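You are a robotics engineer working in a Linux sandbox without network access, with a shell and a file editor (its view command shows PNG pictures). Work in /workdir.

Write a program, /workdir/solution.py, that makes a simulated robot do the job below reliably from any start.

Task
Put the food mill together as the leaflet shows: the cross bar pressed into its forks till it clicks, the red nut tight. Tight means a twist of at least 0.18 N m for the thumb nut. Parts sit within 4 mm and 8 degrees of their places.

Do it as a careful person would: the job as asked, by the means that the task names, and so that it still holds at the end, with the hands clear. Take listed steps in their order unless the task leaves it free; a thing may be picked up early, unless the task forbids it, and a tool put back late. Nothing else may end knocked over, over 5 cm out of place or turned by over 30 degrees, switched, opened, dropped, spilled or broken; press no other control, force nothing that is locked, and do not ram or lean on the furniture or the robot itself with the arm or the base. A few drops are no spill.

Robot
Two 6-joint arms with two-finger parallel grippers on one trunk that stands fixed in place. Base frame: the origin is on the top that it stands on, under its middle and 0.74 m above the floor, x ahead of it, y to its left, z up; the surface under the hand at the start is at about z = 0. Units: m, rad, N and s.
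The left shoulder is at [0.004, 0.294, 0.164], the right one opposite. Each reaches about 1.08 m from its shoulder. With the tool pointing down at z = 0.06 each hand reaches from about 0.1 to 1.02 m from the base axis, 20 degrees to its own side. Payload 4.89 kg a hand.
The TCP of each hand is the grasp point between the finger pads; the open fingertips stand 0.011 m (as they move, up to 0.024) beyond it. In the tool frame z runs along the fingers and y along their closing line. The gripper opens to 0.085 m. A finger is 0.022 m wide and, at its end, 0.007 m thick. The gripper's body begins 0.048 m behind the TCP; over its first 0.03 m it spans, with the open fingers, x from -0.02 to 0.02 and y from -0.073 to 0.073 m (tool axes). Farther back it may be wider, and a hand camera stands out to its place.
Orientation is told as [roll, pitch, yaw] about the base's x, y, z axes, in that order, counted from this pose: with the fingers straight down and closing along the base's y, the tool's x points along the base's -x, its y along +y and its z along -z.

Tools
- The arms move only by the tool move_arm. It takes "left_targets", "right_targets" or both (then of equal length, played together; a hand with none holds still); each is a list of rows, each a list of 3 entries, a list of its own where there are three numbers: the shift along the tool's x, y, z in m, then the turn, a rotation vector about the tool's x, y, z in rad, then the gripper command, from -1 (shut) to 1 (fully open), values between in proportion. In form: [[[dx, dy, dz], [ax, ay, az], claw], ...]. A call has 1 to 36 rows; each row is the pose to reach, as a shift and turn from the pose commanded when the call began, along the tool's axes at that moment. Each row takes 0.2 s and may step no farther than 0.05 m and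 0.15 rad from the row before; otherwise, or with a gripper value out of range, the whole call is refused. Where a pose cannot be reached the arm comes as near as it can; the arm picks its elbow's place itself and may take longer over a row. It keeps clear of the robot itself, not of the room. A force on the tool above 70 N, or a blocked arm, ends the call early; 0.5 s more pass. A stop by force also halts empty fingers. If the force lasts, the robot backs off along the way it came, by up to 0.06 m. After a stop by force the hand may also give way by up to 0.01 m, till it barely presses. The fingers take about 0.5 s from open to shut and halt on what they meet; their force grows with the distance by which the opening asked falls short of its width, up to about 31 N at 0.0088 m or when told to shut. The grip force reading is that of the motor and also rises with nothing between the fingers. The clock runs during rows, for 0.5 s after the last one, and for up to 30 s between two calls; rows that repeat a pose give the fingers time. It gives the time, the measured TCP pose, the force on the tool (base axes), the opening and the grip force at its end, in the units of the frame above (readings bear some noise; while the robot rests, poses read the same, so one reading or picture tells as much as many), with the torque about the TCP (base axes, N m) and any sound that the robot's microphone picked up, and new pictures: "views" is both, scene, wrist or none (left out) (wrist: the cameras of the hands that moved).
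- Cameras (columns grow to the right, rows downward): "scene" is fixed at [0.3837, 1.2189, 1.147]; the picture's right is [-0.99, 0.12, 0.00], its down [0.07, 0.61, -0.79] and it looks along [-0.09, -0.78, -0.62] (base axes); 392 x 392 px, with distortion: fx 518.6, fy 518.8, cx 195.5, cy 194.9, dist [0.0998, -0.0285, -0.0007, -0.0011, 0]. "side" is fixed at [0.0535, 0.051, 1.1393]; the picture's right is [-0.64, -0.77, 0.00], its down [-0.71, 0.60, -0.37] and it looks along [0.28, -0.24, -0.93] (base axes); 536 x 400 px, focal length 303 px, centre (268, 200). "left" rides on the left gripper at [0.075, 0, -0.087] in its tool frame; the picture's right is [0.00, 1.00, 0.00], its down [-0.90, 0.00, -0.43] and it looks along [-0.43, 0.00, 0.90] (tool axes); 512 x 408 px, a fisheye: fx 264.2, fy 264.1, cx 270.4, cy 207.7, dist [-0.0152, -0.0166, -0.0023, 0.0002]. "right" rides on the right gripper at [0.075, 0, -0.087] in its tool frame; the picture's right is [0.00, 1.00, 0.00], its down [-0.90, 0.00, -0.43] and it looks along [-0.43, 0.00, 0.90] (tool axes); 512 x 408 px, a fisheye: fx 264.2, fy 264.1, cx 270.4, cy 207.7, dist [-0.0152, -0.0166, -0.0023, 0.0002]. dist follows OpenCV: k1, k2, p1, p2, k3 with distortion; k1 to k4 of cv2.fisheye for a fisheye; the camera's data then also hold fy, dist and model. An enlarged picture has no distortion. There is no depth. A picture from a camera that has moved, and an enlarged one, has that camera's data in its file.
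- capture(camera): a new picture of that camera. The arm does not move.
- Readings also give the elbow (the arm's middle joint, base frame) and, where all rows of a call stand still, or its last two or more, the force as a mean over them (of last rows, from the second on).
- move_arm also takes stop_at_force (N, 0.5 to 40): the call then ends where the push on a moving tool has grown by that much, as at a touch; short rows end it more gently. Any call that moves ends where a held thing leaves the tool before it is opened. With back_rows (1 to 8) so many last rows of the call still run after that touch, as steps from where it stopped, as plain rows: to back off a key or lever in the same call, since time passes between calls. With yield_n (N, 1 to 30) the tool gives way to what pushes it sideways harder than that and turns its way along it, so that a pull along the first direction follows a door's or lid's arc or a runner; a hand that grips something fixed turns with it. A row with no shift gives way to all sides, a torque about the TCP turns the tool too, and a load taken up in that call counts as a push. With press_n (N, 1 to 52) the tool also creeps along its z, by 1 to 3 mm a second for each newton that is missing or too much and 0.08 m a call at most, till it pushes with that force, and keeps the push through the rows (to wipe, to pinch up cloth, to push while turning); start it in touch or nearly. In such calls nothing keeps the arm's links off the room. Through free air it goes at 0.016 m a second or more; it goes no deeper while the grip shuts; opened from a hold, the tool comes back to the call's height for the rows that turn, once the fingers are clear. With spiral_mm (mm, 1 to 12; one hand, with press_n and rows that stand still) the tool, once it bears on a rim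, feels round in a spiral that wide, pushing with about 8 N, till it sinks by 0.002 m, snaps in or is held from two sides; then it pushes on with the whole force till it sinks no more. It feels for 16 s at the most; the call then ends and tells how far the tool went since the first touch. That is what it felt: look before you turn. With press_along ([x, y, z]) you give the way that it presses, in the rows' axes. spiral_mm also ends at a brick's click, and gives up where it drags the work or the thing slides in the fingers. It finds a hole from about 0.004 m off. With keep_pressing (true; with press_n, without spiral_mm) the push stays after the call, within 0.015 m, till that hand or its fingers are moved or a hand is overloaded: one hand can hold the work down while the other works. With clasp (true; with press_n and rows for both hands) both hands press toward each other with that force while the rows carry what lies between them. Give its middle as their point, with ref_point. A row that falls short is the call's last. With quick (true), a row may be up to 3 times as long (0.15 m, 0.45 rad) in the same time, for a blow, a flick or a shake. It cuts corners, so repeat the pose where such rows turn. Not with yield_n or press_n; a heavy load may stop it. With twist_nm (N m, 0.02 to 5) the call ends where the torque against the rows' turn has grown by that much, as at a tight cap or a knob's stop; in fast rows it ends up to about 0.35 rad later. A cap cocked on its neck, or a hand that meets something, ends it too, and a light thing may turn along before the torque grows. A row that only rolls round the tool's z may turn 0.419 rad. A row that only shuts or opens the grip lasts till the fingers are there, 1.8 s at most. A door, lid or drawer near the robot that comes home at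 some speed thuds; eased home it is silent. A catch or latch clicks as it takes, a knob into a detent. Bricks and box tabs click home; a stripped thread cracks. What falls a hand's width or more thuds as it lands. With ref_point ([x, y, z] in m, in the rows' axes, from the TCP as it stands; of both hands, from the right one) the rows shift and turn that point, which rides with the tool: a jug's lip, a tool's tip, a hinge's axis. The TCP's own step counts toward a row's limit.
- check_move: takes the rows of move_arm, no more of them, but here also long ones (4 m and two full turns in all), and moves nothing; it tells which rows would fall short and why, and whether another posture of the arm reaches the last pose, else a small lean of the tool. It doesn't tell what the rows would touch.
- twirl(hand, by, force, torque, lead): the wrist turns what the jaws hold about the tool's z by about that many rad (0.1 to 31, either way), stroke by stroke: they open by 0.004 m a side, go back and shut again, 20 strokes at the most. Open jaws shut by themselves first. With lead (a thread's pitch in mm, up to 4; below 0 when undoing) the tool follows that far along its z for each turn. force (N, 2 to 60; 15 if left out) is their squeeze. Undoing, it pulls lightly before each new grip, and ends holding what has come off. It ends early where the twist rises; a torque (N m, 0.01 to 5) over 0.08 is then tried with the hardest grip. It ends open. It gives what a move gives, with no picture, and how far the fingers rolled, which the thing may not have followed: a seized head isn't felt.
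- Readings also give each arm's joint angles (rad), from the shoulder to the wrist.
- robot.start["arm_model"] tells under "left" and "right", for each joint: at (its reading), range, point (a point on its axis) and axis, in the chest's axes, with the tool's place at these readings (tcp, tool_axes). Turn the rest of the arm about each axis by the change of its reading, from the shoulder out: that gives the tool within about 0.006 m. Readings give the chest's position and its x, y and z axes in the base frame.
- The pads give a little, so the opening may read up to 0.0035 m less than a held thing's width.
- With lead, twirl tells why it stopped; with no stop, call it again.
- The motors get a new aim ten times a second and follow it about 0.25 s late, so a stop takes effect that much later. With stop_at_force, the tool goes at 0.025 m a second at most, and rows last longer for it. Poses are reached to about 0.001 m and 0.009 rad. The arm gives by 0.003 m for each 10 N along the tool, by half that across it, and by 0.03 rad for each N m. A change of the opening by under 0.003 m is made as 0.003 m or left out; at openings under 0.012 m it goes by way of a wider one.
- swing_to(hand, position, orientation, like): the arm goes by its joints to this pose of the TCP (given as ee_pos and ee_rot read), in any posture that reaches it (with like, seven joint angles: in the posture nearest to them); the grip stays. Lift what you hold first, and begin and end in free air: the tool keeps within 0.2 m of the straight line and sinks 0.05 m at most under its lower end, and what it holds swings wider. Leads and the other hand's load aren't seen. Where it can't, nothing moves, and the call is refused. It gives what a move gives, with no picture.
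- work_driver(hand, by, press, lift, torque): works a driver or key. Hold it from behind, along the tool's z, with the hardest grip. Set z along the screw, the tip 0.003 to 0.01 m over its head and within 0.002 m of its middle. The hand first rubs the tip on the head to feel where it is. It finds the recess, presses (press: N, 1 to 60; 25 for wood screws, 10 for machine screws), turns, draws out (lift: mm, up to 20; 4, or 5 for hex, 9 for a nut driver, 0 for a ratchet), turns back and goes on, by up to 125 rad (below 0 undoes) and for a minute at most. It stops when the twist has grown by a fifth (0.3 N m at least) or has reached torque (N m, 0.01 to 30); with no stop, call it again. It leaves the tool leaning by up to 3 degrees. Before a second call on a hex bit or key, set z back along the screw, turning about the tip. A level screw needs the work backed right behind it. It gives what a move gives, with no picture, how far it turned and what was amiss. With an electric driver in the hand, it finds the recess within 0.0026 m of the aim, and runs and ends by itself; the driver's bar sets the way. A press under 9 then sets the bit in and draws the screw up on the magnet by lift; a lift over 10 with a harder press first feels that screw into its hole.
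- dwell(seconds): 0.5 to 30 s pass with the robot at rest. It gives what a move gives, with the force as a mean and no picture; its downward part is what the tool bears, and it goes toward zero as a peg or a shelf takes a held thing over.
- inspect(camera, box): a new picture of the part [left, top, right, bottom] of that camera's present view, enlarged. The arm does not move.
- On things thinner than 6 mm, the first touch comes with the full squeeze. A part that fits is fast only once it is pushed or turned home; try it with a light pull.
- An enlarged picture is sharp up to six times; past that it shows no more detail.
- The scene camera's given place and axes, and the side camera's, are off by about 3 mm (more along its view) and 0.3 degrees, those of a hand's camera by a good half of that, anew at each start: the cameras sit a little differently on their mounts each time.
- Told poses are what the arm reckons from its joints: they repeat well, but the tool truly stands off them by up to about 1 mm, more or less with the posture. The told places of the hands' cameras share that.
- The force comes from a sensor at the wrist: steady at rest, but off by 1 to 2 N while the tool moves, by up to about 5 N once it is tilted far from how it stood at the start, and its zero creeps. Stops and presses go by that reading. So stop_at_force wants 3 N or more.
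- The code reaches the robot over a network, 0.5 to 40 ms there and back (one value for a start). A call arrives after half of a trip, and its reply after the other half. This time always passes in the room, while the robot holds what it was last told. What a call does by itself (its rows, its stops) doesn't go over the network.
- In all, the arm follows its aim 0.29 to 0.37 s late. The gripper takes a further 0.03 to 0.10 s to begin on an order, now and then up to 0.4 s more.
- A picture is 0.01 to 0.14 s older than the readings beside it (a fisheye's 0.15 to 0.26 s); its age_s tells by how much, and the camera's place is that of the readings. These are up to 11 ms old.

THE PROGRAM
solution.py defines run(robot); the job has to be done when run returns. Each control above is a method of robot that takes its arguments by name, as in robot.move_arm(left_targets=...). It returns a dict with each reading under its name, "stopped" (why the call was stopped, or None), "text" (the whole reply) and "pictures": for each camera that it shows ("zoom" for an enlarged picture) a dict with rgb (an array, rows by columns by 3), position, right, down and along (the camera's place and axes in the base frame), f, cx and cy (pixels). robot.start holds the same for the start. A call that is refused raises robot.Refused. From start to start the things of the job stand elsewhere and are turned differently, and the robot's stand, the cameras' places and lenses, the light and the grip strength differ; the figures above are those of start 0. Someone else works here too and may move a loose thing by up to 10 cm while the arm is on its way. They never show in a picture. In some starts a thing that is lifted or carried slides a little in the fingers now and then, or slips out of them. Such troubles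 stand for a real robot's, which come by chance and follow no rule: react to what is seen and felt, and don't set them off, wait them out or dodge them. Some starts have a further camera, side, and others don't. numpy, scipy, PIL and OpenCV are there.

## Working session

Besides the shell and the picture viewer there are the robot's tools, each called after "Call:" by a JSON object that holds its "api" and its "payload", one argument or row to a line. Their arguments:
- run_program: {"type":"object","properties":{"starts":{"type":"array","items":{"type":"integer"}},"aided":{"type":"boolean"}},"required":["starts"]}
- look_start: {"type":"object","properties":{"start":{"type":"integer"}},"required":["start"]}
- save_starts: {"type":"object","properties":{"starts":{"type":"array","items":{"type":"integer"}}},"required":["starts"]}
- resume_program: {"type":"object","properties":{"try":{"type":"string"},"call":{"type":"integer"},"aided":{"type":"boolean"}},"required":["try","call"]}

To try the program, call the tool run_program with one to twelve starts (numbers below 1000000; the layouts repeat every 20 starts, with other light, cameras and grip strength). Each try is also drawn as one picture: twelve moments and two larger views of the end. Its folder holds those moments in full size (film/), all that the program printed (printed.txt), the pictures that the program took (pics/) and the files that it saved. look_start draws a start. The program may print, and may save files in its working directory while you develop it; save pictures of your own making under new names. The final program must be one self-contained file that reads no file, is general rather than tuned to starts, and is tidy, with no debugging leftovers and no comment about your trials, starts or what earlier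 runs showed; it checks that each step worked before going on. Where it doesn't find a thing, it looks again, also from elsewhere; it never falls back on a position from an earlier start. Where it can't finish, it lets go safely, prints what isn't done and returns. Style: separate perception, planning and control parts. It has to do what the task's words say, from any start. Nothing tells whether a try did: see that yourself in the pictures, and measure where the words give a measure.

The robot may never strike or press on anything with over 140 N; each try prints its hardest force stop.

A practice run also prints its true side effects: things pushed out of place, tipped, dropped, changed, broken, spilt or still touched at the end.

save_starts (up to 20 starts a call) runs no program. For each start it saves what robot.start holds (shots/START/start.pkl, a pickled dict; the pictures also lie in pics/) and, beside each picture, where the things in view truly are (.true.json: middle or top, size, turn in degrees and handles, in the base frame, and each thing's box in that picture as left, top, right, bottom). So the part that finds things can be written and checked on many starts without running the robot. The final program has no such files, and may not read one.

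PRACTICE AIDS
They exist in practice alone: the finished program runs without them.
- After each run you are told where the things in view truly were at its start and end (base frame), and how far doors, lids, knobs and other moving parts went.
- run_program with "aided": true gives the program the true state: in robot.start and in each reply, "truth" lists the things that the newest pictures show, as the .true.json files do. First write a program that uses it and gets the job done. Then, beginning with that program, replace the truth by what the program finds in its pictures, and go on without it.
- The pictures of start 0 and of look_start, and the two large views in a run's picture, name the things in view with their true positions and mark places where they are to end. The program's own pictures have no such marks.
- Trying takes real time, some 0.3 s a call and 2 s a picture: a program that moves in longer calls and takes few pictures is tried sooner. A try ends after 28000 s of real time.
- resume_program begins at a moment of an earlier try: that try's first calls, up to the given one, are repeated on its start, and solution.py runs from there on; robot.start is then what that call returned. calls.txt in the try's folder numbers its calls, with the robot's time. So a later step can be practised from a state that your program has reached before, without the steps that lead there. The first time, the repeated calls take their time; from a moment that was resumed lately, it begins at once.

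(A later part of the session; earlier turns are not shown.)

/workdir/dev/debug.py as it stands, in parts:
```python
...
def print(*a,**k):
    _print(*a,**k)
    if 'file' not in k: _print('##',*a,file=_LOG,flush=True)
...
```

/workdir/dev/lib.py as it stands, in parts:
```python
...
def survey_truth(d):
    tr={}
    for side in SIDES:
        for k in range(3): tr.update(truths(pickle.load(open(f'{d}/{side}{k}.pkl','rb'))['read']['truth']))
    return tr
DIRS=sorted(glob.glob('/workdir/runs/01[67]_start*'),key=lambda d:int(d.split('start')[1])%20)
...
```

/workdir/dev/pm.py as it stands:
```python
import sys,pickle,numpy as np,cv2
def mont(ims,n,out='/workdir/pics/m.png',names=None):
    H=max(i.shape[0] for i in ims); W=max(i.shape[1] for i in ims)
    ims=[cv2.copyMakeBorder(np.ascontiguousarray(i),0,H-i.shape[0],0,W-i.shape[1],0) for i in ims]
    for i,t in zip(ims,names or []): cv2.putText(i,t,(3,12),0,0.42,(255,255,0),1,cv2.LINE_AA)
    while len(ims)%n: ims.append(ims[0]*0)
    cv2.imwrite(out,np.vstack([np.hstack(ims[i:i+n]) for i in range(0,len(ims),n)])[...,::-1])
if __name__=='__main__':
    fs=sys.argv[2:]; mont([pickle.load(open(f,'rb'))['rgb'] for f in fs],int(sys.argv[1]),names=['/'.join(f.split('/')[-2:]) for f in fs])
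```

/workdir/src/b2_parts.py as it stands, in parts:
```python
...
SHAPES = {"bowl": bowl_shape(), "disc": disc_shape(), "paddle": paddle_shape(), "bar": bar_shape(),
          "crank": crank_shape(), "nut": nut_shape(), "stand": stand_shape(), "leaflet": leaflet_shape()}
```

```bash
cd /workdir; cat src/f_job.py; cat dev/debug.py dev/build.sh dev/exp.sh dev/lg.sh
```

```text
# =============================================================================
# The job
# =============================================================================

SURVEY = [((0.28, 0.12, 0.4), 0, 14), ((0.36, 0.36, 0.42), 90, 10), ((0.33, 0.34, 0.42), 0, 10)]
FURTHER_LOOKOUTS = [((0.36, y, 0.33), yaw, tilt) for y in (0.15, 0.4, -0.1, 0.55) for yaw, tilt in ((150, -5), (-60, 10), (0, -15))]
CLOSE_UPS = {"disc": ((0, 0, 0.003), 0.07), "paddle": ((0, 0, 0.03), 0.075), "bar": ((0, 0, 0.01), 0.04),
             "crank": ((0, 0.033, 0.015), 0.058), "nut": ((0, 0, 0.012), 0.025)}
HOSTS = {"paddle": "disc", "bar": "paddle", "crank": "paddle", "nut": "paddle"}
NUT_TORQUE, THREAD_PITCH_MM, TIGHT_NUT_SEAT, CLICKED_BAR_SEAT = 0.27, 1.0, 0.146, 0.116


class Moved(Trouble):
    """Something is no longer where the plan had it."""


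class Job:
    def __init__(self, robot):
        self.arms, self.scene = Arms(robot), Scene()
        self.held = None

    # ---- getting about and looking ----

    def room(self):
        return Room(dict(self.scene.things), self.scene.walls, {side: self.arms.joints(side) for side in SIDES},
                    {side: self.arms.opening(side) for side in SIDES})

    def go(self, side, goal):
        if distance(self.arms.tool(side), goal) < 0.003 and angle_between(self.arms.tool(side), goal) < 0.02:
            return
        load = None
        if self.held and self.held[0] == side:
            load = apply(inverse(self.held[2].pose), SHAPES[self.held[1]].cloud)
        self.arms.follow(side, self.room().route(side, goal, load))

    def rest(self, side, posture=REST_POSTURES[0]):
        self.go(side, skeleton(side, posture)[0][0])

    def make_way_for(self, side, posture):
        try:
            self.rest(other(side), posture)
        except Trouble:
            self.rest(side)
            self.rest(other(side), posture)

    def look(self, side, *spots):
        return self.arms.look(side, self.room().links(side), spots)

    def close_up(self, name, T=None):
        point, radius = CLOSE_UPS[name]
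        return apply(self.scene.things[name] if T is None else T, point), radius

    def lookouts(self, table):
        """Bring each hand in turn to these poses (given for the left one), yielding its wide view."""
        for side, sign in SIDES.items():
            self.make_way_for(side, REST_POSTURES[0])
            self.arms.set_fingers(side, FULLY_OPEN)
            for position, yaw, tilt in table:
                goal = tool_pose(np.array(position) * (1, sign, 1), sign * rad(yaw), rad(tilt))
                if (self.room().least_gaps(side, [goal], FULLY_OPEN) > (0, 0.02, 0)).all():
                    self.go(side, goal)
                    yield self.look(side)[0]

    def survey(self, needed):
        """Find every loose thing anew, looking from further places while a needed one is missing."""
        views = list(self.lookouts(SURVEY))
        missing = self.scene.find_all([name for name in PATTERNS if name not in self.scene.fitted], views)
        if set(missing) & set(needed):
            for view in self.lookouts(FURTHER_LOOKOUTS):
                views.append(view)
                missing = self.scene.find_all(missing, views[-3:])
                if not set(missing) & set(needed):
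                    break
        for name in missing:
            self.scene.things.pop(name, None)
            if name in needed:
                raise Trouble(f"the {name} is nowhere to be seen")

    def begin(self):
        for side, sign in SIDES.items():
            T = self.arms.tool(side)
            self.arms.go_straight(side, rise(0.42 - T[2, 3]) @ T)
            self.arms.go_straight(side, tool_pose((0.33, 0.34 * sign, 0.42)))
        self.survey(["bowl", "leaflet"])
        for side in SIDES:
            self.calibrate_camera(side)

    def calibrate_camera(self, side):
        """Learn how the camera sits on its mount, from the bowl seen with the hand turned several ways."""
        self.make_way_for(side, REST_POSTURES[0])
        for _ in range(3):
            views, before = [], self.scene.things["bowl"]
            for goal in plan_lookouts(self.room(), side, apply(before, 0.08 * Z), 3, 0.15):
                self.go(side, goal)
                views += self.look(side)
            if not views:
                return
            mount, T = calibrate(SHAPES["bowl"], before, views)
            for view in views:
                view.mount = mount
            if all(judge(SHAPES["bowl"], T, [view], []).support > SEEN_WELL for view in views):
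                self.arms.mounts[side] = mount
                self.scene.put("bowl", T)
                return
            if not self.scene.track("bowl", views[-1:]):
                self.survey(["bowl"])

    def review(self, name, views):
        """Bring the scene up to date from close views of a loose thing."""
        before = dict(self.scene.things)
        lost = [name] * (not self.scene.track(name, views)) + self.scene.strays(views[0], name)
        if lost:
            raise Trouble(f"the {lost[0]} is gone from its place")
        for thing, T in before.items():
            if distance(T, self.scene.things[thing]) > 0.015:
                raise Moved(f"the {thing} has moved")

    # ---- handling a part ----

    def take(self, name, plan):
        side, grip, things = plan.side, plan.grip, self.scene.things
        self.make_way_for(side, plan.rest)
        self.arms.set_fingers(side, grip.wide)
        self.go(side, things[name] @ grip.pose @ rise(-LOOK_BACK))
        for back in (0.035, 0):
            self.review(name, self.look(side, self.close_up(name)))
            if pick_strain(self.room(), side, name, things[name], grip) == np.inf:
                raise Moved(f"the {name} needs another grip")
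            hold = things[name] @ grip.pose
            self.arms.go_straight(side, hold @ rise(-distance(hold, self.arms.tool(side))))
            if not self.arms.feel_to(side, hold @ rise(-back)):
                raise Trouble(f"the fingers met something on the way to the {name}")
        if abs(self.arms.set_fingers(side, 0) - grip.width) > 0.003:
            self.let_go(side, grip.wide)
            raise Trouble(f"the fingers missed the {name}")
        self.held = side, name, grip
        del things[name]
        self.arms.go_straight(side, lift_way(self.arms.tool(side))[-1])

    def let_go(self, side, opening):
        self.arms.set_fingers(side, opening)
        self.held = None
        self.draw_back(side)

    def draw_back(self, side):
        """Take the hand out along its own axis, as far as is free."""
        T, opening = self.arms.tool(side), self.arms.opening(side)
        for back in (LOOK_BACK, 0.06, 0.04, 0.02):
            gaps = self.room().least_gaps(side, [T @ rise(-back)], opening)
            if gaps[0] > -0.002:
                return self.arms.go_straight(side, T @ rise(-back))

    def check_hold(self, views):
        """See how the held part lies in the fingers now."""
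        side, name, grip = self.held
        found = self.scene.in_hand(name, views, grip.pose) if self.arms.holds_something(side) else None
        if found is None:
            raise Trouble(f"the {name} isn't in the fingers as it was")
        self.held = side, name, Grip(found, grip.width)
        return self.held[2]

    def held_close_up(self):
        side, name, grip = self.held
        return self.close_up(name, self.arms.tool(side) @ inverse(grip.pose))

    def set_down(self):
        """Leave the held part on a free spot of the table."""
        side, name, grip = self.held
        T = plan_set_down(self.room(), side, name, grip)
        self.go(side, rise(0.035) @ T @ grip.pose)
        grip = self.check_hold(self.look(side, self.held_close_up()))
        self.arms.go_straight(side, rise(0.015) @ T @ grip.pose)
        self.arms.feel_to(side, rise(-0.001) @ T @ grip.pose, 0.016, 4)
        self.scene.put(name, T)
        self.let_go(side, grip.wide)

    def seat_of(self, name):
        """Where a part belongs: the disc and the bar go by the bowl, the others by the part under them."""
        things, height = self.scene.things, PARTS[name].seat
        if name in ("disc", "bar"):
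            return upright(things["bowl"], height)
        host = things[HOSTS[name]]
        return upright(host @ rise(SHAPES[HOSTS[name]].points[:, 2].max()), height)

    def way_in(self, name, T):
        """The part's poses from its entry height down to its seat T; the bar follows the shaft at first."""
        part = PARTS[name]
        if name != "bar":
            return [rise(part.entry - part.seat) @ T, rise(min(0.03, part.entry - part.seat - 0.001)) @ T, T]
        paddle = self.scene.things["paddle"]
        on_shaft = [pose(apply(paddle, (z - paddle[2, 3]) * Z) - T[:3, 3]) @ T for z in (part.entry, 0.162, 0.13)]
        return on_shaft + [rise(0.007) @ T, T]

    def aim(self):
        """Hold the part over the bowl and measure both. Returns the tool's way in."""
        side, name, grip = self.held
        options = placings(self.room(), side, name, self.seat_of(name), grip, self.arms.tool(side))
        if not options:
            raise Trouble(f"this grip doesn't bring the {name} to its seat")
        T, host = options[0][1], HOSTS.get(name)
        top = self.scene.things[host] @ rise(SHAPES[host].points[:, 2].max()) if host else T
        keys = apply(top, lathe([(0.005, 0), (0.006, -0.02)], 6) if host else ring(0.097, 0.07, 12))
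        self.go(side, plan_hover(self.room(), side, name, T, grip, keys))
        views = self.look(side, self.held_close_up(), *[(apply(top, -0.012 * Z), 0.025)] * bool(host))
        grip, before = self.check_hold(views[:2]), self.scene.things["bowl"]
        load = [(SHAPES[name], views[0].hand @ inverse(grip.pose))]
        if not self.scene.measure_bowl(views[:1], load) and not self.scene.track("bowl", views[:1]):
            raise Trouble("the bowl is gone from its place")
        if distance(before, self.scene.things["bowl"]) > 0.008:
            return None
        if host and not self.scene.measure_fitted(host, views[::2], [self.play_of(host)], load):
            raise Trouble(f"the {host} doesn't show where it was fitted")
        seat = self.seat_of(name)
        yaw = yaw_of(T) - yaw_of(seat)
        if name in ("bar", "crank"):
            yaw -= wrap(yaw, rad(PARTS[name].symmetry))
        return [T @ grip.pose for T in self.way_in(name, seat @ turn(Z, yaw))]

    def play_of(self, name):
        """How far a fitted part may lie off where it was last seen."""
        lean = 0.005 if name == "disc" else 0.012 if "bar" in self.scene.fitted else 0.025
        return 0.001, 0.001, 0.0004, lean, lean, 0.001 if name == "disc" else 0.1

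    def insert(self):
        """Set the held part on its seat and let go."""
        for _ in range(4):
            way = self.aim()
            if way is None:
                continue
            side, name, grip = self.held
            self.arms.go_straight(side, way[0])
            slow = [T for A, B in zip(way[1:], way[2:]) for T in between(A, B, 0.002)]
            self.arms.feel(side, between(way[0], way[1]) + slow + [rise(-0.001) @ way[-1]], 4)
            if self.arms.tool(side)[2, 3] > way[-1][2, 3] + 0.002:
                self.arms.press(side, 8, spiral_mm=3)
            if self.arms.tool(side)[2, 3] < way[-1][2, 3] + 0.002:
                self.scene.put(name, way[-1] @ inverse(grip.pose))
                return self.let_go(side, grip.wide)
            self.arms.go_straight(side, rise(way[0][2, 3] - self.arms.tool(side)[2, 3]) @ self.arms.tool(side))
        raise Trouble(f"the {self.held[1]} doesn't go in")

    def sits(self, name, side, height):
        """Look whether a part sits on the bowl's axis, level and at this height."""
        views = self.look(side, self.close_up(name))
        if not self.scene.measure_bowl(views[:1]):
            raise Trouble("the bowl is gone from its place")
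        yaw = {"disc": 0.001, "nut": 0.15}.get(name, 0.06)
        lean = {"disc": 0.003, "bar": 0.01}.get(name, 0.03)
        spreads = (0.001, 0.001, 0.0002, lean, lean, yaw), (0.003, 0.003, 0.003, 0.05, 0.05, yaw)
        if not self.scene.measure_fitted(name, views, spreads):
            return False
        T = inverse(self.scene.things["bowl"]) @ self.scene.things[name]
        return np.hypot(T[0, 3], T[1, 3]) < 0.0035 and abs(T[2, 3] - height) < 0.0025 and lean_of(T) < rad(6.5)

    def mount(self, name):
        """Bring a part to its seat, by way of a free spot if need be."""
        failed = []
        for _ in range(8):
            try:
                if name not in self.scene.things:
                    self.survey(["bowl", name])
                plan = plan_transfer(self.room(), name, self.seat_of(name), failed)
                failed.append((plan.side, self.scene.things[name] @ plan.grip.pose))
                self.take(name, plan)
                if not plan.direct:
                    self.set_down()
                    continue
                self.insert()
                if self.sits(name, plan.side, PARTS[name].seat):
                    self.scene.fitted.append(name)
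                    return
                print(f"The {name} doesn't sit right.")
            except Moved as change:
                print(f"Planning anew: {change}.")
                failed.pop()
            except Trouble as trouble:
                print(f"Trying again: {trouble}.")
                self.free_hands()
                self.survey(["bowl", name])
        raise Trouble(f"the {name} could not be fitted")

    def free_hands(self):
        """Put down what is held and draw the hands back."""
        if self.held and self.arms.holds_something(self.held[0]):
            self.set_down()
        self.held = None
        for side in SIDES:
            if self.arms.tool(side)[2, 3] < 0.22:
                self.draw_back(side)

    # ---- making the parts fast ----

    def click_bar(self):
        """Press the bar home with a fingertip on either side of the shaft."""
        opening = 0.03
        for _ in range(3):
            bar = upright(self.scene.things["bar"], PARTS["bar"].seat + 0.01 + tip_reach(opening))
            side, posture, T = plan_upright_work(self.room().without("bar"), [bar @ tool_pose(0 * Z, rad(a)) for a in (90, 270)], opening)
            self.make_way_for(side, posture)
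            self.arms.set_fingers(side, opening)
            self.go(side, T @ rise(-0.06))
            if not self.sits("bar", side, PARTS["bar"].seat - 0.001):
                raise Trouble("the bar doesn't lie in its forks")
            T = upright(self.scene.things["bar"], PARTS["bar"].seat) @ inverse(upright(bar, PARTS["bar"].seat)) @ T
            self.arms.go_straight(side, rise(0.025) @ T)
            self.arms.feel_to(side, rise(-0.004) @ T, 0.012)
            clicked = any(self.arms.press(side, force) for force in (20, 35, 50))
            self.draw_back(side)
            if self.sits("bar", side, CLICKED_BAR_SEAT) and clicked:
                return
        raise Trouble("the bar didn't click")

    def tighten_nut(self):
        """Screw the nut down while the other hand keeps the crank from turning along."""
        side, grip, azimuth, tilt = plan_tightening(self.room())
        holder, things = other(side), self.scene.things
        self.make_way_for(holder, REST_POSTURES[0])
        self.arms.set_fingers(holder, 0)
        stop = stop_pose(things["bowl"][:3, 3], azimuth, tilt)
        self.go(holder, stop @ rise(-0.07))
        if not self.arms.feel_to(holder, stop):
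            raise Trouble("the hand met something on its way to the crank")
        self.arms.set_fingers(side, 0.04)
        self.go(side, things["nut"] @ grip @ rise(-0.06))
        if not self.sits("nut", side, PARTS["nut"].seat):
            raise Trouble("the nut isn't on its thread")
        hold = pose(things["nut"][:3, 3] - apply(self.arms.tool(side), inverse(grip)[:3, 3])) @ self.arms.tool(side)
        self.arms.go_straight(side, rise(0.03) @ hold)
        if not self.arms.feel_to(side, hold):
            raise Trouble("the fingers met something on the way to the nut")
        tight = any(self.arms.screw(side, NUT_TORQUE, THREAD_PITCH_MM) for _ in range(6))
        self.let_go(side, 0.045)
        self.arms.go_straight(holder, self.arms.tool(holder) @ rise(-0.07))
        things["nut"] = upright(things["nut"], TIGHT_NUT_SEAT)
        things["crank"] = pose(things["crank"][:3, 3], (azimuth - rad(77)) * Z)
        if not (self.sits("nut", side, TIGHT_NUT_SEAT) and tight):
            raise Trouble("the nut didn't come tight")


def run(robot):
    job = Job(robot)
    steps = [("find the parts", job.begin),
             ("fit the sieve disc", lambda: job.mount("disc")),
             ("fit the paddle", lambda: job.mount("paddle")),
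             ("fit the cross bar", lambda: job.mount("bar")),
             ("click the cross bar home", job.click_bar),
             ("fit the crank", lambda: job.mount("crank")),
             ("fit the thumb nut", lambda: job.mount("nut")),
             ("tighten the thumb nut", job.tighten_nut)]
    try:
        while steps:
            steps[0][1]()
            print(f"Done: {steps.pop(0)[0]}.")
    except Trouble as trouble:
        print(f"Stopping: {trouble}. Not done: {'; '.join(name for name, _ in steps)}.")
    try:
        job.free_hands()
        for side in SIDES:
            job.rest(side)
    except Trouble as trouble:
        print(f"The hands may not be clear: {trouble}.")


# ---- development hooks ----
import pickle as _pk, time as _tm
np.set_printoptions(precision=1,suppress=True,linewidth=200)
_LOG=open('log.txt','w'); _N=[0]; _CALLS=[0]
def _log(*a): print(*a,file=_LOG,flush=True)
_print=print
def print(*a,**k):
    _print(*a,**k)
    if 'file' not in k: _print('##',*a,file=_LOG,flush=True)
def _pr(T): return 'p=%s r=%s'%(T[:3,3]*1e3,np.degrees(rotvec_of(T)))
_NAME={id(s):n for n,s in SHAPES.items()}
_VIEWS={}
def _vid(v):
    if not hasattr(v,'vid'):
        v.vid=len(_VIEWS); _VIEWS[v.vid]=1
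        _pk.dump(dict(png=cv2.imencode('.png',v.rgb,[cv2.IMWRITE_PNG_COMPRESSION,1])[1],**{k:getattr(v,k) for k in('focal','middle','fisheye','told','hand','mount','links')},opening=v.opening),open('v%03d.pkl'%v.vid,'wb'))
    return v.vid
_vinit=View.__init__
def _vi(self,picture,hand,opening,mount,links):
    _vinit(self,picture,hand,opening,mount,links); self.opening=opening; _vid(self)
View.__init__=_vi
_FITS=open('fits.pkl','wb')
_fit=fit
def fit(shape,guess,views,spread,blockers=(),frame=None):
    r=_fit(shape,guess,views,spread,blockers,frame); _N[0]+=1; F=guess if frame is None else frame
    n=_NAME.get(id(shape),'?')
    _log('  fit%d %s v%s sup %.2f n%d %s | d %s'%(_N[0],n,[_vid(v) for v in views],r.support,r.count,_pr(r.pose),_pr(inverse(F)@r.pose@inverse(guess)@F)))
    _pk.dump(dict(n=_N[0],name=n,guess=guess,views=[_vid(v) for v in views],mounts=[v.mount for v in views],spread=spread,blockers=[(_NAME.get(id(s)),T) for s,T in blockers],frame=frame,pose=r.pose,support=r.support),_FITS); _FITS.flush()
    return r
_call=Arms.call
def _c(self,control,**kw):
    r=_call(self,control,**kw); _CALLS[0]+=1
    if control in('capture','inspect'): return r
    side=kw.get('hand') or ('left' if 'left_targets' in kw else 'right')
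    extra=[l for l in r['text'].split('\n') if l and not l.startswith(('left_','right_','chest','time')) and 'joints allow' not in l]
    rows=kw.get(side+'_targets',[])
    _log('c%d t%.0f %s %s n%d %s p=%s F=%s open=%.1f %s'%(_CALLS[0],r['time'],control[:4],side[0],len(rows),{k:v for k,v in kw.items() if 'targets' not in k and k not in('press_along','hand')} or '',np.array(r[side+'_ee_pos'])*1e3,np.array(r[side+'_ft_force']),r[side+'_opening']*1e3,' | '.join(extra)[:330]))
    if 'truth' in r and r['truth']!=getattr(self,'_tr',None): self._tr=r['truth']
    return r
Arms.call=_c
def _wrap(cls,name):
    f=getattr(cls,name)
    def g(self,*a,**k):
        _log('>',name,*[x for x in a if isinstance(x,str)]); t=_tm.time()
        return f(self,*a,**k)
    setattr(cls,name,g)
for _n in 'survey calibrate_camera take set_down aim insert sits mount free_hands click_bar tighten_nut'.split():
    if hasattr(Job,_n): _wrap(Job,_n)
_pt=plan_transfer
def plan_transfer(*a):
    t=_tm.time(); b=_pt(*a); _log('  plan',a[1],b.side,'direct',b.direct,'rest',b.rest[:2],'tilt %.0f'%np.degrees(np.arcsin(b.grip.pose[2,0])),'grip',b.grip.pose[:3,3]*1e3,'%.1fs'%(_tm.time()-t)); return b
_cal=calibrate
def calibrate(*a):
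    m,T=_cal(*a); _log('  mount',_pr(inverse(pose(CAMERA_PLACE))@m@pose(CAMERA_PLACE)),'bowl',_pr(T),len(a[2])); return m,T
cd /workdir; cat src/[a-f]*.py > solution.py; if [ "$1" != final ]; then cat dev/debug.py >> solution.py; fi; python -m py_compile solution.py && wc -l solution.py
cd /workdir; cat src/[a-f]*.py dev/debug.py dev/$1.py > solution.py; python -m py_compile solution.py
# lg.sh run [grep pattern]: the log without the survey's fits
grep -v 'v\[[0-9]*, [0-9]*, [0-9]*' $1/log.txt | sed -e 's/; the commanded pose is now the measured one//' -e 's/the force on the tool changed by as much as was asked/FORCE/' -e 's/  */ /g' | cut -c1-${2:-200}
```

```bash
cd /workdir; cat dev/lib.py dev/sub.py dev/t16.py dev/t12.py; ls runs | tail -30; ls shots | head -50; cat runs/024_start54/printed.txt | head -60
```

```text
import glob,pickle,sys,time,os
sys.path.insert(0,'/workdir/dev')
for f in sorted(glob.glob('/workdir/src/[a-f]*.py')): exec(compile(open(f).read(),f,'exec'))
from pm import mont
np.set_printoptions(precision=4,suppress=True,linewidth=200)
R0=np.diag([-1.,1,-1])
def oldview(f,side='left',opening=None,mount=None,wide=None):
    p=pickle.load(open(f,'rb'))
    if 'tcp' not in p and os.path.exists(f.rsplit('_z',1)[0]+'.pkl'): q=pickle.load(open(f.rsplit('_z',1)[0]+'.pkl','rb'))
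    else: q=p
    if 'tcp' in q:
        H=pose(q['tcp']); H[:3,:3]=q['R']
    else:
        # from the camera
        C=np.eye(4); C[:3,:3]=np.c_[q['right'],q['down'],q['along']]; C[:3,3]=q['position']
        L=np.eye(4); L[:3,:3]=np.c_[Y,np.cross(CAMERA_AXIS,Y),CAMERA_AXIS]; L[:3,3]=CAMERA_PLACE
        H=C@inverse(L); u,_,v=np.linalg.svd(H[:3,:3]); H[:3,:3]=u@v
    v=View(p,H,opening if opening is not None else p.get('opening',0.085),np.eye(4) if mount is None else mount,[]); v.src=p; v.name=f
    return v
NAMES={'food mill bowl':'bowl','sieve disc':'disc','paddle':'paddle','mill crank':'crank','cross bar':'bar','thumb nut':'nut','leaflet':'leaflet'}
def truths(lst):
    out={}
    for t in lst:
        n=NAMES.get(t['name'],'stand' if 'stand' in t['name'] else None)
        if n is None: continue
        T=pose([*t['centre'][:2],t['foot_top_z'][0]],Z*rad(t['yaw']))
        if n=='bowl': T=T@pose(-0.045*Y)
        if n=='crank': T=T@pose(-0.036*Y)
        out[n]=T
    return out
def overlay(view,items,blockers=(),k=1,crop=None,col=(255,0,255)):
    im=cv2.resize(view.rgb,None,fx=k,fy=k,interpolation=cv2.INTER_CUBIC)
    for shape,T in items:
        o=Outline(view,shape,T,list(blockers))
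        if not len(o.points): continue
        px,_=o.trace(inverse(view.camera())@T); ag=o.agreement(inverse(view.camera())@T,view.edges)
        for u,a in zip((px+0.5)*k-0.5,ag): cv2.circle(im,(int(round(u[0]*16)),int(round(u[1]*16))),14,(0,255,0) if a>0.35 else col,-1,cv2.LINE_AA,4)
    return im
def pr(T): return 'p=%s r=%s'%(np.round(T[:3,3]*1e3,1),np.round(np.degrees(rotvec_of(T)),1))
def tool_of(read,side):
    T=pose(read[side+'_ee_pos']); T[:3,:3]=Rotation.from_euler('xyz',read[side+'_ee_rot']).as_matrix()@R0; return T
def survey_views(d):
    out=[]
    for side in SIDES:
        for k in range(3):
            v=oldview(f'{d}/{side}{k}.pkl'); other='right' if side=='left' else 'left'; s=SIDES[other]
            q=solve_joints(side,v.hand,0.3)
            H=pose((0.33,0.34*s,0.42)); H[:3,:3]=Rotation.from_euler('y',rad(10) if other=='left' else 0).as_matrix()@R0
            q2=solve_joints(other,H,0.3)
            links=[(a[0],b[0],r) for a,b,r in skeleton(side,q)[1][:6]+skeleton(other,q2)[1]]+MAST
            v.links=links; v.side=side; out.append(v)
    return out
def survey_truth(d):
    tr={}
    for side in SIDES:
        for k in range(3): tr.update(truths(pickle.load(open(f'{d}/{side}{k}.pkl','rb'))['read']['truth']))
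    return tr
DIRS=sorted(glob.glob('/workdir/runs/01[67]_start*'),key=lambda d:int(d.split('start')[1])%20)
def run_view(d,vid,mount=None):
    p=pickle.load(open(f'{d}/v{vid:03d}.pkl','rb')); v=View.__new__(View)
    v.rgb=cv2.imdecode(p['png'],1)
    for k in('focal','middle','fisheye','told','hand','mount','links'): setattr(v,k,p[k])
    if mount is not None: v.mount=mount
    v.opening=p['opening']; v.fingers=hand_shape(round(p['opening']*1000)); return v
def run_fits(d):
    out={}; f=open(f'{d}/fits.pkl','rb')
    while True:
        try: r=pickle.load(f)
        except EOFError: return out
        out[r['n']]=r
def fit_args(d,r):
    return SHAPES[r['name']],r['guess'],[run_view(d,v,m) for v,m in zip(r['views'],r['mounts'])],r['spread'],[(SHAPES[n],T) for n,T in r['blockers'] if n],r['frame']
def show(ims,cols=3,size=420,out='/workdir/pics/m.png'):
    t=[]
    for im in ims:
        s=size/max(im.shape[:2]); im=cv2.resize(im,None,fx=s,fy=s,interpolation=cv2.INTER_AREA if s<1 else cv2.INTER_CUBIC)
        c=np.zeros((size,size,3),np.uint8); c[:im.shape[0],:im.shape[1]]=im[:size,:size]; t.append(c)
    cols=min(cols,len(t))
    while len(t)%cols: t.append(np.zeros((size,size,3),np.uint8))
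    cv2.imwrite(out,np.vstack([np.hstack(t[k:k+cols]) for k in range(0,len(t),cols)])[...,::-1])
def first_scene(d):
    n=len(next(iter(run_fits(d).values()))['views'])
    vs=[run_view(d,k) for k in range(n)]
    s=Scene(); miss=s.find_all(list(PATTERNS),vs); return s,vs,miss
def sub(f,a,b,n=1):
    f='/workdir/src/'+f if not f.startswith('/') else f
    s=open(f).read(); assert s.count(a)>=1,(f,a); open(f,'w').write(s.replace(a,b) if n==0 else s.replace(a,b,n))
# the finder on all first surveys of the whole tries, against the truth of the same layout
exec(open('/workdir/dev/lib.py').read())
TR={int(d.split('start')[1])%20:survey_truth(d) for d in DIRS}
for d in sys.argv[1:]:
    n=len(next(iter(run_fits(d).values()))['views'])
    vs=[run_view(d,k) for k in range(n)]
    for v in vs: v.links=list(v.links)+FLANGES
    t=time.time(); s=Scene(); miss=s.find_all(list(PATTERNS),vs); tr=TR[int(d.split('start')[1])%20]
    print(d[-7:],'%.0fs'%(time.time()-t),'miss',miss,{n:int(distance(T,tr[n])*1e3) for n,T in s.things.items() if n in tr and distance(T,tr[n])>0.008})
import lib,sys
o=lib.shortest_way
def sw(P,free):
    r=o(P,free)
    if r is None: print('   fail at margin',free.keywords,len(P))
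    return r
lib.shortest_way=sw
exec(open('t9.py').read())
017_start39
017_start40
017_start41
017_start42
017_start43
018_start4
019_start4
020_start1
021_start1
022_start1
023_start44
023_start46
023_start48
023_start50
024_start45
024_start47
024_start49
024_start51
024_start52
024_start53
024_start54
024_start55
024_start56
024_start57
024_start58
024_start59
025_start52
026_start52
027_start51
028_start52
0
1
10
11
12
13
14
15
16
17
18
19
2
3
4
5
6
7
8
9
Done: find the parts.
Done: fit the sieve disc.
Done: fit the paddle.
Done: fit the cross bar.
Done: click the cross bar home.
Planning anew: the crank has moved.
Planning anew: the crank has moved.
Done: fit the crank.
Done: fit the thumb nut.
Done: tighten the thumb nut.
```

```bash
cd /workdir; cat dev/t9.py; cat > /tmp/a.py <<'E'
exec(open('/workdir/dev/lib.py').read())
for d in DIRS:
    tr=survey_truth(d)
    print(d[-2:],{n:tuple(np.round(T[:3,3]*1e3).astype(int).tolist()) for n,T in tr.items() if n in('bowl','paddle','stand','disc')})
E
OMP_NUM_THREADS=1 python /tmp/a.py; grep -h "slip\|left the tool" runs/02[34]*/log.txt | cut -c1-220
```

```text
from lib import *
import json
def layout(i):
    tr=survey_truth(DIRS[i])
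    for f in glob.glob(f'/workdir/shots/{i}/pics/*.true.json'):
        for k,v in truths(json.load(open(f))['things']).items(): tr.setdefault(k,v)
    f=f'/tmp/tab{i}.npy'
    if not os.path.exists(f): np.save(f,Overview([ColourView(v) for v in survey_views(DIRS[i])]).table())
    tab=np.load(f); walls=np.array([[-1,0,0,tab[:,0].max()],[0,1,0,-tab[:,1].min()]])
    return Room(tr,walls,{s:REST_POSTURES[0] for s in SIDES},{s:0.085 for s in SIDES})
if __name__=='__main__':
  for i in map(int,sys.argv[1:]):
    room=layout(i); line=''; t=time.time()
    for n,p in PARTS.items():
      seat=room.things['bowl']@rise(p.seat)
      for k in range(3):
        try:
            b=plan_transfer(room,n,seat,[]); g=b.grip; H=room.things[n]@g.pose
            line+=f' |{n[:3]} {b.side[0]} t{np.degrees(np.arcsin(g.pose[2,0])):.0f} i{b.rest[0]:.1f}'+(' off' if np.hypot(*g.pose[:2,3])>0.02 else '')
            r=room.posed(other(b.side),b.rest,0.085).posed(b.side,room.joints[b.side],g.wide)
            w=r.route(b.side,H@rise(-LOOK_BACK)); line+=f' r{len(w)}'
            r=r.posed(b.side,solve_joints(b.side,lift_way(H)[-1]),g.width).without(n)
            load=apply(inverse(g.pose),SHAPES[n].cloud)
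            if b.direct:
                Q=placings(r,b.side,n,seat,g,H)[0][1]
                w=r.route(b.side,rise(p.entry-p.seat+0.02)@Q@g.pose,load); line+=f',{len(w)}'; break
            Q=plan_set_down(r,b.side,n,g); w=r.route(b.side,rise(0.03)@Q@g.pose,load); line+=f',{len(w)} MOVE{np.round(Q[:2,3],2)}'
            room=room.including(**{n:Q})
        except Trouble as e: line+=f' !!{n} {e}'; break
      room=room.including(**{n:seat})
    print(i,'%.0fs'%(time.time()-t),line,flush=True)
40 {'bowl': (362, -67, 0), 'disc': (112, -265, 0), 'paddle': (359, -376, 0), 'stand': (369, -252, 0)}
41 {'bowl': (399, 115, 0), 'disc': (258, -101, 0), 'paddle': (331, -266, 0), 'stand': (485, -100, 0)}
42 {'bowl': (257, -132, 0), 'disc': (199, -406, 0), 'paddle': (466, -465, 0), 'stand': (435, -350, 0)}
43 {'bowl': (327, 41, 0), 'disc': (80, -188, 0), 'paddle': (376, -294, 0), 'stand': (319, -213, 0)}
24 {'bowl': (415, -3, 0), 'disc': (469, -352, 0), 'paddle': (315, -330, 0), 'stand': (485, -200, 0)}
25 {'bowl': (332, 100, 0), 'disc': (205, -225, 0), 'paddle': (427, -338, 0), 'stand': (435, -200, 0)}
26 {'bowl': (330, 119, 0), 'disc': (130, -239, 0), 'paddle': (358, -323, 0), 'stand': (325, -227, 0)}
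27 {'bowl': (205, 128, 0), 'disc': (313, -118, 0), 'paddle': (471, -288, 0), 'stand': (485, -150, 0)}
28 {'bowl': (382, -7, 0), 'disc': (85, -152, 0), 'paddle': (491, -333, 0), 'stand': (455, -258, 0)}
29 {'bowl': (430, -199, 0), 'disc': (190, -533, 0), 'paddle': (455, -543, 0), 'stand': (485, -400, 0)}
30 {'bowl': (433, -51, 0), 'disc': (270, -439, 0), 'paddle': (455, -518, 0), 'stand': (485, -350, 0)}
31 {'bowl': (409, 119, 0), 'disc': (251, -245, 0), 'paddle': (458, -250, 0), 'stand': (435, -152, 0)}
32 {'bowl': (416, 224, 0), 'disc': (246, -94, 0), 'paddle': (356, -270, 0), 'stand': (485, -100, 0)}
33 {'bowl': (419, -43, 0), 'disc': (285, -335, 0), 'paddle': (496, -389, 0), 'stand': (485, -250, 0)}
34 {'bowl': (300, -31, 0), 'disc': (239, -311, 0), 'paddle': (421, -240, 14), 'stand': (397, -230, 0)}
35 {'bowl': (341, -163, 0), 'disc': (97, -281, 0), 'paddle': (391, -471, 0), 'stand': (392, -370, 0)}
36 {'bowl': (378, -122, 0), 'disc': (216, -369, 0), 'paddle': (467, -431, 0), 'stand': (485, -300, 0)}
37 {'bowl': (433, -185, 0), 'disc': (196, -350, 0), 'paddle': (555, -503, 0), 'stand': (531, -394, 0)}
38 {'bowl': (296, 93, 0), 'disc': (91, -153, 0), 'paddle': (457, -197, 0), 'stand': (407, -134, 0)}
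39 {'bowl': (396, -123, 0), 'disc': (327, -412, 0), 'paddle': (562, -394, -11), 'stand': (483, -342, 0)}
c49 t130 move r n19  p=[ 503.1 -194.7  171.3] F=[ 0.2 -0.4  0.1] open=0.0 heard: thud | stopped in row 9 (right hand): the held thing left the tool; the commanded pose is now the measured one
## Trying again: the right arm didn't get through: stopped in row 9 (right hand): the held thing left the tool; the commanded pose is now the measured one.
c147 t350 move r n5  p=[416.   -3.2 209.3] F=[-0.2 -0.1  0.2] open=29.5 stopped in row 3 (right hand): the held thing left the tool; the commanded pose is now the measured one
c164 t377 move r n16  p=[291.9 138.4 190. ] F=[-0.1  0.4  0.6] open=0.0 stopped in row 6 (right hand): the held thing left the tool; the commanded pose is now the measured one
## Trying again: the right arm didn't get through: stopped in row 6 (right hand): the held thing left the tool; the commanded pose is now the measured one.
c121 t267 move l n5  p=[330.4 120.4 202.8] F=[-1.4 -0.6 -0.2] open=30.5 stopped in row 3 (left hand): the held thing left the tool; the commanded pose is now the measured one
c114 t255 move l n5  p=[381.6  -6.3 202.6] F=[-0.3  0.1 -0.5] open=29.9 stopped in row 3 (left hand): the held thing left the tool; the commanded pose is now the measured one
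c118 t281 move r n5  p=[433.4 -49.4 209.8] F=[ 0.5 -0.1 -0.2] open=30.4 stopped in row 3 (right hand): the held thing left the tool; the commanded pose is now the measured one
c118 t278 move r n22  p=[ 535.8 -342.2  164.1] F=[0.4 0.4 0.6] open=0.0 stopped in row 8 (right hand): the held thing left the tool; the commanded pose is now the measured one
## Trying again: the right arm didn't get through: stopped in row 8 (right hand): the held thing left the tool; the commanded pose is now the measured one.
c149 t355 move r n22  p=[ 542.8 -303.9  136.5] F=[-0.1 -0.2  0.4] open=0.0 stopped in row 11 (right hand): the held thing left the tool; the commanded pose is now the measured one
## Trying again: the right arm didn't get through: stopped in row 11 (right hand): the held thing left the tool; the commanded pose is now the measured one.
c89 t200 move r n18  p=[282.6 168.1 210.5] F=[ 0.7  0.5 -0.1] open=0.0 heard: thud | stopped in row 9 (right hand): the held thing left the tool; the commanded pose is now the measured one
## Trying again: the right arm didn't get through: stopped in row 9 (right hand): the held thing left the tool; the commanded pose is now the measured one.
c81 t191 move r n14  p=[ 488.  -281.5  168.6] F=[-0.1  0.1 -0.2] open=0.0 stopped in row 5 (right hand): the held thing left the tool; the commanded pose is now the measured one
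## Trying again: the right arm didn't get through: stopped in row 5 (right hand): the held thing left the tool; the commanded pose is now the measured one.
c156 t366 move r n5  p=[414.2 -42.7 203. ] F=[0.3 0.3 0.4] open=30.7 stopped in row 3 (right hand): the held thing left the tool; the commanded pose is now the measured one
c141 t350 move r n5  p=[301.9 -31.6 204.2] F=[-0.3 -0.1  0. ] open=30.4 stopped in row 3 (right hand): the held thing left the tool; the commanded pose is now the measured one
c115 t257 move r n16  p=[ 475.3 -301.7  157.5] F=[-0.4 -0.4  0.1] open=0.0 heard: thud | stopped in row 9 (right hand): the held thing left the tool; the commanded pose is now the measured one
## Trying again: the right arm didn't get through: stopped in row 9 (right hand): the held thing left the tool; the commanded pose is now the measured one.
c115 t266 move r n4  p=[ 429.5 -185.4  187.8] F=[ 0.   0.  -1.7] open=0.0 stopped in row 4 (right hand): the held thing left the tool; the commanded pose is now the measured one
## Trying again: the right arm didn't get through: stopped in row 4 (right hand): the held thing left the tool; the commanded pose is now the measured one.
c131 t283 move r n5  p=[294.7  94.3 209. ] F=[-0.4 -0.1 -0.3] open=30.4 stopped in row 3 (right hand): the held thing left the tool; the commanded pose is now the measured one
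c112 t245 move r n5  p=[ 394.4 -123.5  203.1] F=[-0.1  0.1 -0.4] open=29.6 stopped in row 3 (right hand): the held thing left the tool; the commanded pose is now the measured one
```

```bash
cd /workdir; cat > /tmp/a.py <<'E'
exec(open('/workdir/dev/lib.py').read())
for n,com in (('paddle',(0,0,0.028)),('crank',(0,0.03,0.011)),('disc',(0,0,0.002))):
    h=ConvexHull(SHAPES[n].points); com=np.array(com)
    out={}
    for eq,s in zip(h.equations,h.simplices):
        p=com-eq[:3]*(eq[:3]@com+eq[3])
        ok=(h.equations[:,:3]@p+h.equations[:,3]).max()<1e-6
        if ok: out[tuple(eq.round(3).tolist())]=-(eq[:3]@com+eq[3])
    print(n); 
    for k,v in sorted(out.items(),key=lambda x:x[1])[:12]: print('  ',k,round(v,4))
E
OMP_NUM_THREADS=1 python /tmp/a.py; cat dev/sf.py dev/x_pull.py
```

```text
paddle
   (-0.0, 0.0, -1.0, -0.0) 0.028
   (0.856, -0.304, 0.418, -0.049) 0.0371
   (-0.856, 0.304, 0.418, -0.049) 0.0371
   (0.895, 0.074, 0.439, -0.051) 0.0388
   (-0.895, -0.074, 0.439, -0.051) 0.0388
   (0.812, 0.37, 0.451, -0.052) 0.0398
   (-0.812, -0.37, 0.451, -0.052) 0.0398
   (0.634, 0.619, 0.464, -0.054) 0.0409
   (-0.634, -0.619, 0.464, -0.054) 0.0409
   (-0.384, -0.79, 0.478, -0.055) 0.042
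   (0.384, 0.79, 0.478, -0.055) 0.042
   (-0.093, -0.865, 0.493, -0.057) 0.0431
crank
   (0.0, -0.0, -1.0, 0.0) 0.011
   (-0.999, -0.0, -0.032, -0.011) 0.0113
   (0.999, -0.0, -0.032, -0.011) 0.0113
   (0.0, -0.326, 0.945, -0.018) 0.017
   (-0.5, -0.242, 0.832, -0.02) 0.0186
   (0.5, -0.242, 0.832, -0.02) 0.0186
   (0.466, -0.249, 0.849, -0.02) 0.0186
   (-0.466, -0.249, 0.849, -0.02) 0.0186
   (-0.0, -1.0, -0.0, -0.011) 0.041
   (-0.0, 0.995, -0.1, -0.078) 0.0494
   (0.098, 0.993, -0.071, -0.079) 0.0496
   (-0.098, 0.993, -0.071, -0.079) 0.0496
disc
   (0.0, 0.0, -1.0, 0.0) 0.002
   (0.306, 0.235, 0.923, -0.026) 0.0242
   (-0.235, -0.306, 0.923, -0.026) 0.0242
   (-0.235, 0.306, 0.923, -0.026) 0.0242
   (-0.05, 0.382, 0.923, -0.026) 0.0242
   (0.382, 0.05, 0.923, -0.026) 0.0242
   (0.306, -0.235, 0.923, -0.026) 0.0242
   (0.05, -0.382, 0.923, -0.026) 0.0242
   (-0.382, 0.05, 0.923, -0.026) 0.0242
   (-0.382, -0.05, 0.923, -0.026) 0.0242
   (-0.306, 0.235, 0.923, -0.026) 0.0242
   (0.382, -0.05, 0.923, -0.026) 0.0242
# sf.py run:fit[:viewindex] ... | run:vN
exec(open('/workdir/dev/lib.py').read())
ims=[]
for a in sys.argv[1:]:
    p=a.split(':'); d=glob.glob(f'/workdir/runs/*{p[0]}')[-1] if not os.path.isdir(p[0]) else p[0]
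    d=sorted(glob.glob(f'/workdir/runs/*{p[0]}'))[-1]
    if p[1][0]=='v': im=run_view(d,int(p[1][1:])).rgb.copy()
    else:
        r=run_fits(d)[int(p[1])]; s,g,vs,sp,bl,fr=fit_args(d,r); v=vs[int(p[2]) if len(p)>2 else -1]
        im=overlay(v,[(s,r['pose'])],bl)
    cv2.putText(im,a,(3,14),0,0.5,(255,255,0),1); ims.append(im)
show(ims,3 if len(ims)!=4 else 2)

def run(robot):
    a=Arms(robot); s='left'
    T=a.tool(s)
    r=robot.capture(camera='left')
    for t in r.get('truth',[]):
        if t['name'] in('cross bar','paddle'): print(t)
    G=T@turn(Z,rad(90)); G[2,3]=0.22
    if solve_joints(s,G) is None: G=G@turn(Z,rad(180))
    G=G@pose((-0.035,0,0))
    a.set_fingers(s,0.034); a.go_straight(s,G); a.go_straight(s,G)
    H=G.copy(); H[2,3]=0.1435; print(a.feel_to(s,H)); print(a.set_fingers(s,0))
    a.go_straight(s,rise(0.03)@a.tool(s))
    a.look(s,[],[(a.tool(s)[:3,3]-0.02*Z,0.06)])
    print(a.feel_to(s,rise(-0.002)@H,0.03,4),a.tool(s)[2,3].round(4),a.heard())
    for f in (8,20,35):
        print(f,a.press(s,f),a.tool(s)[2,3].round(4))
    a.set_fingers(s,0.034)
```

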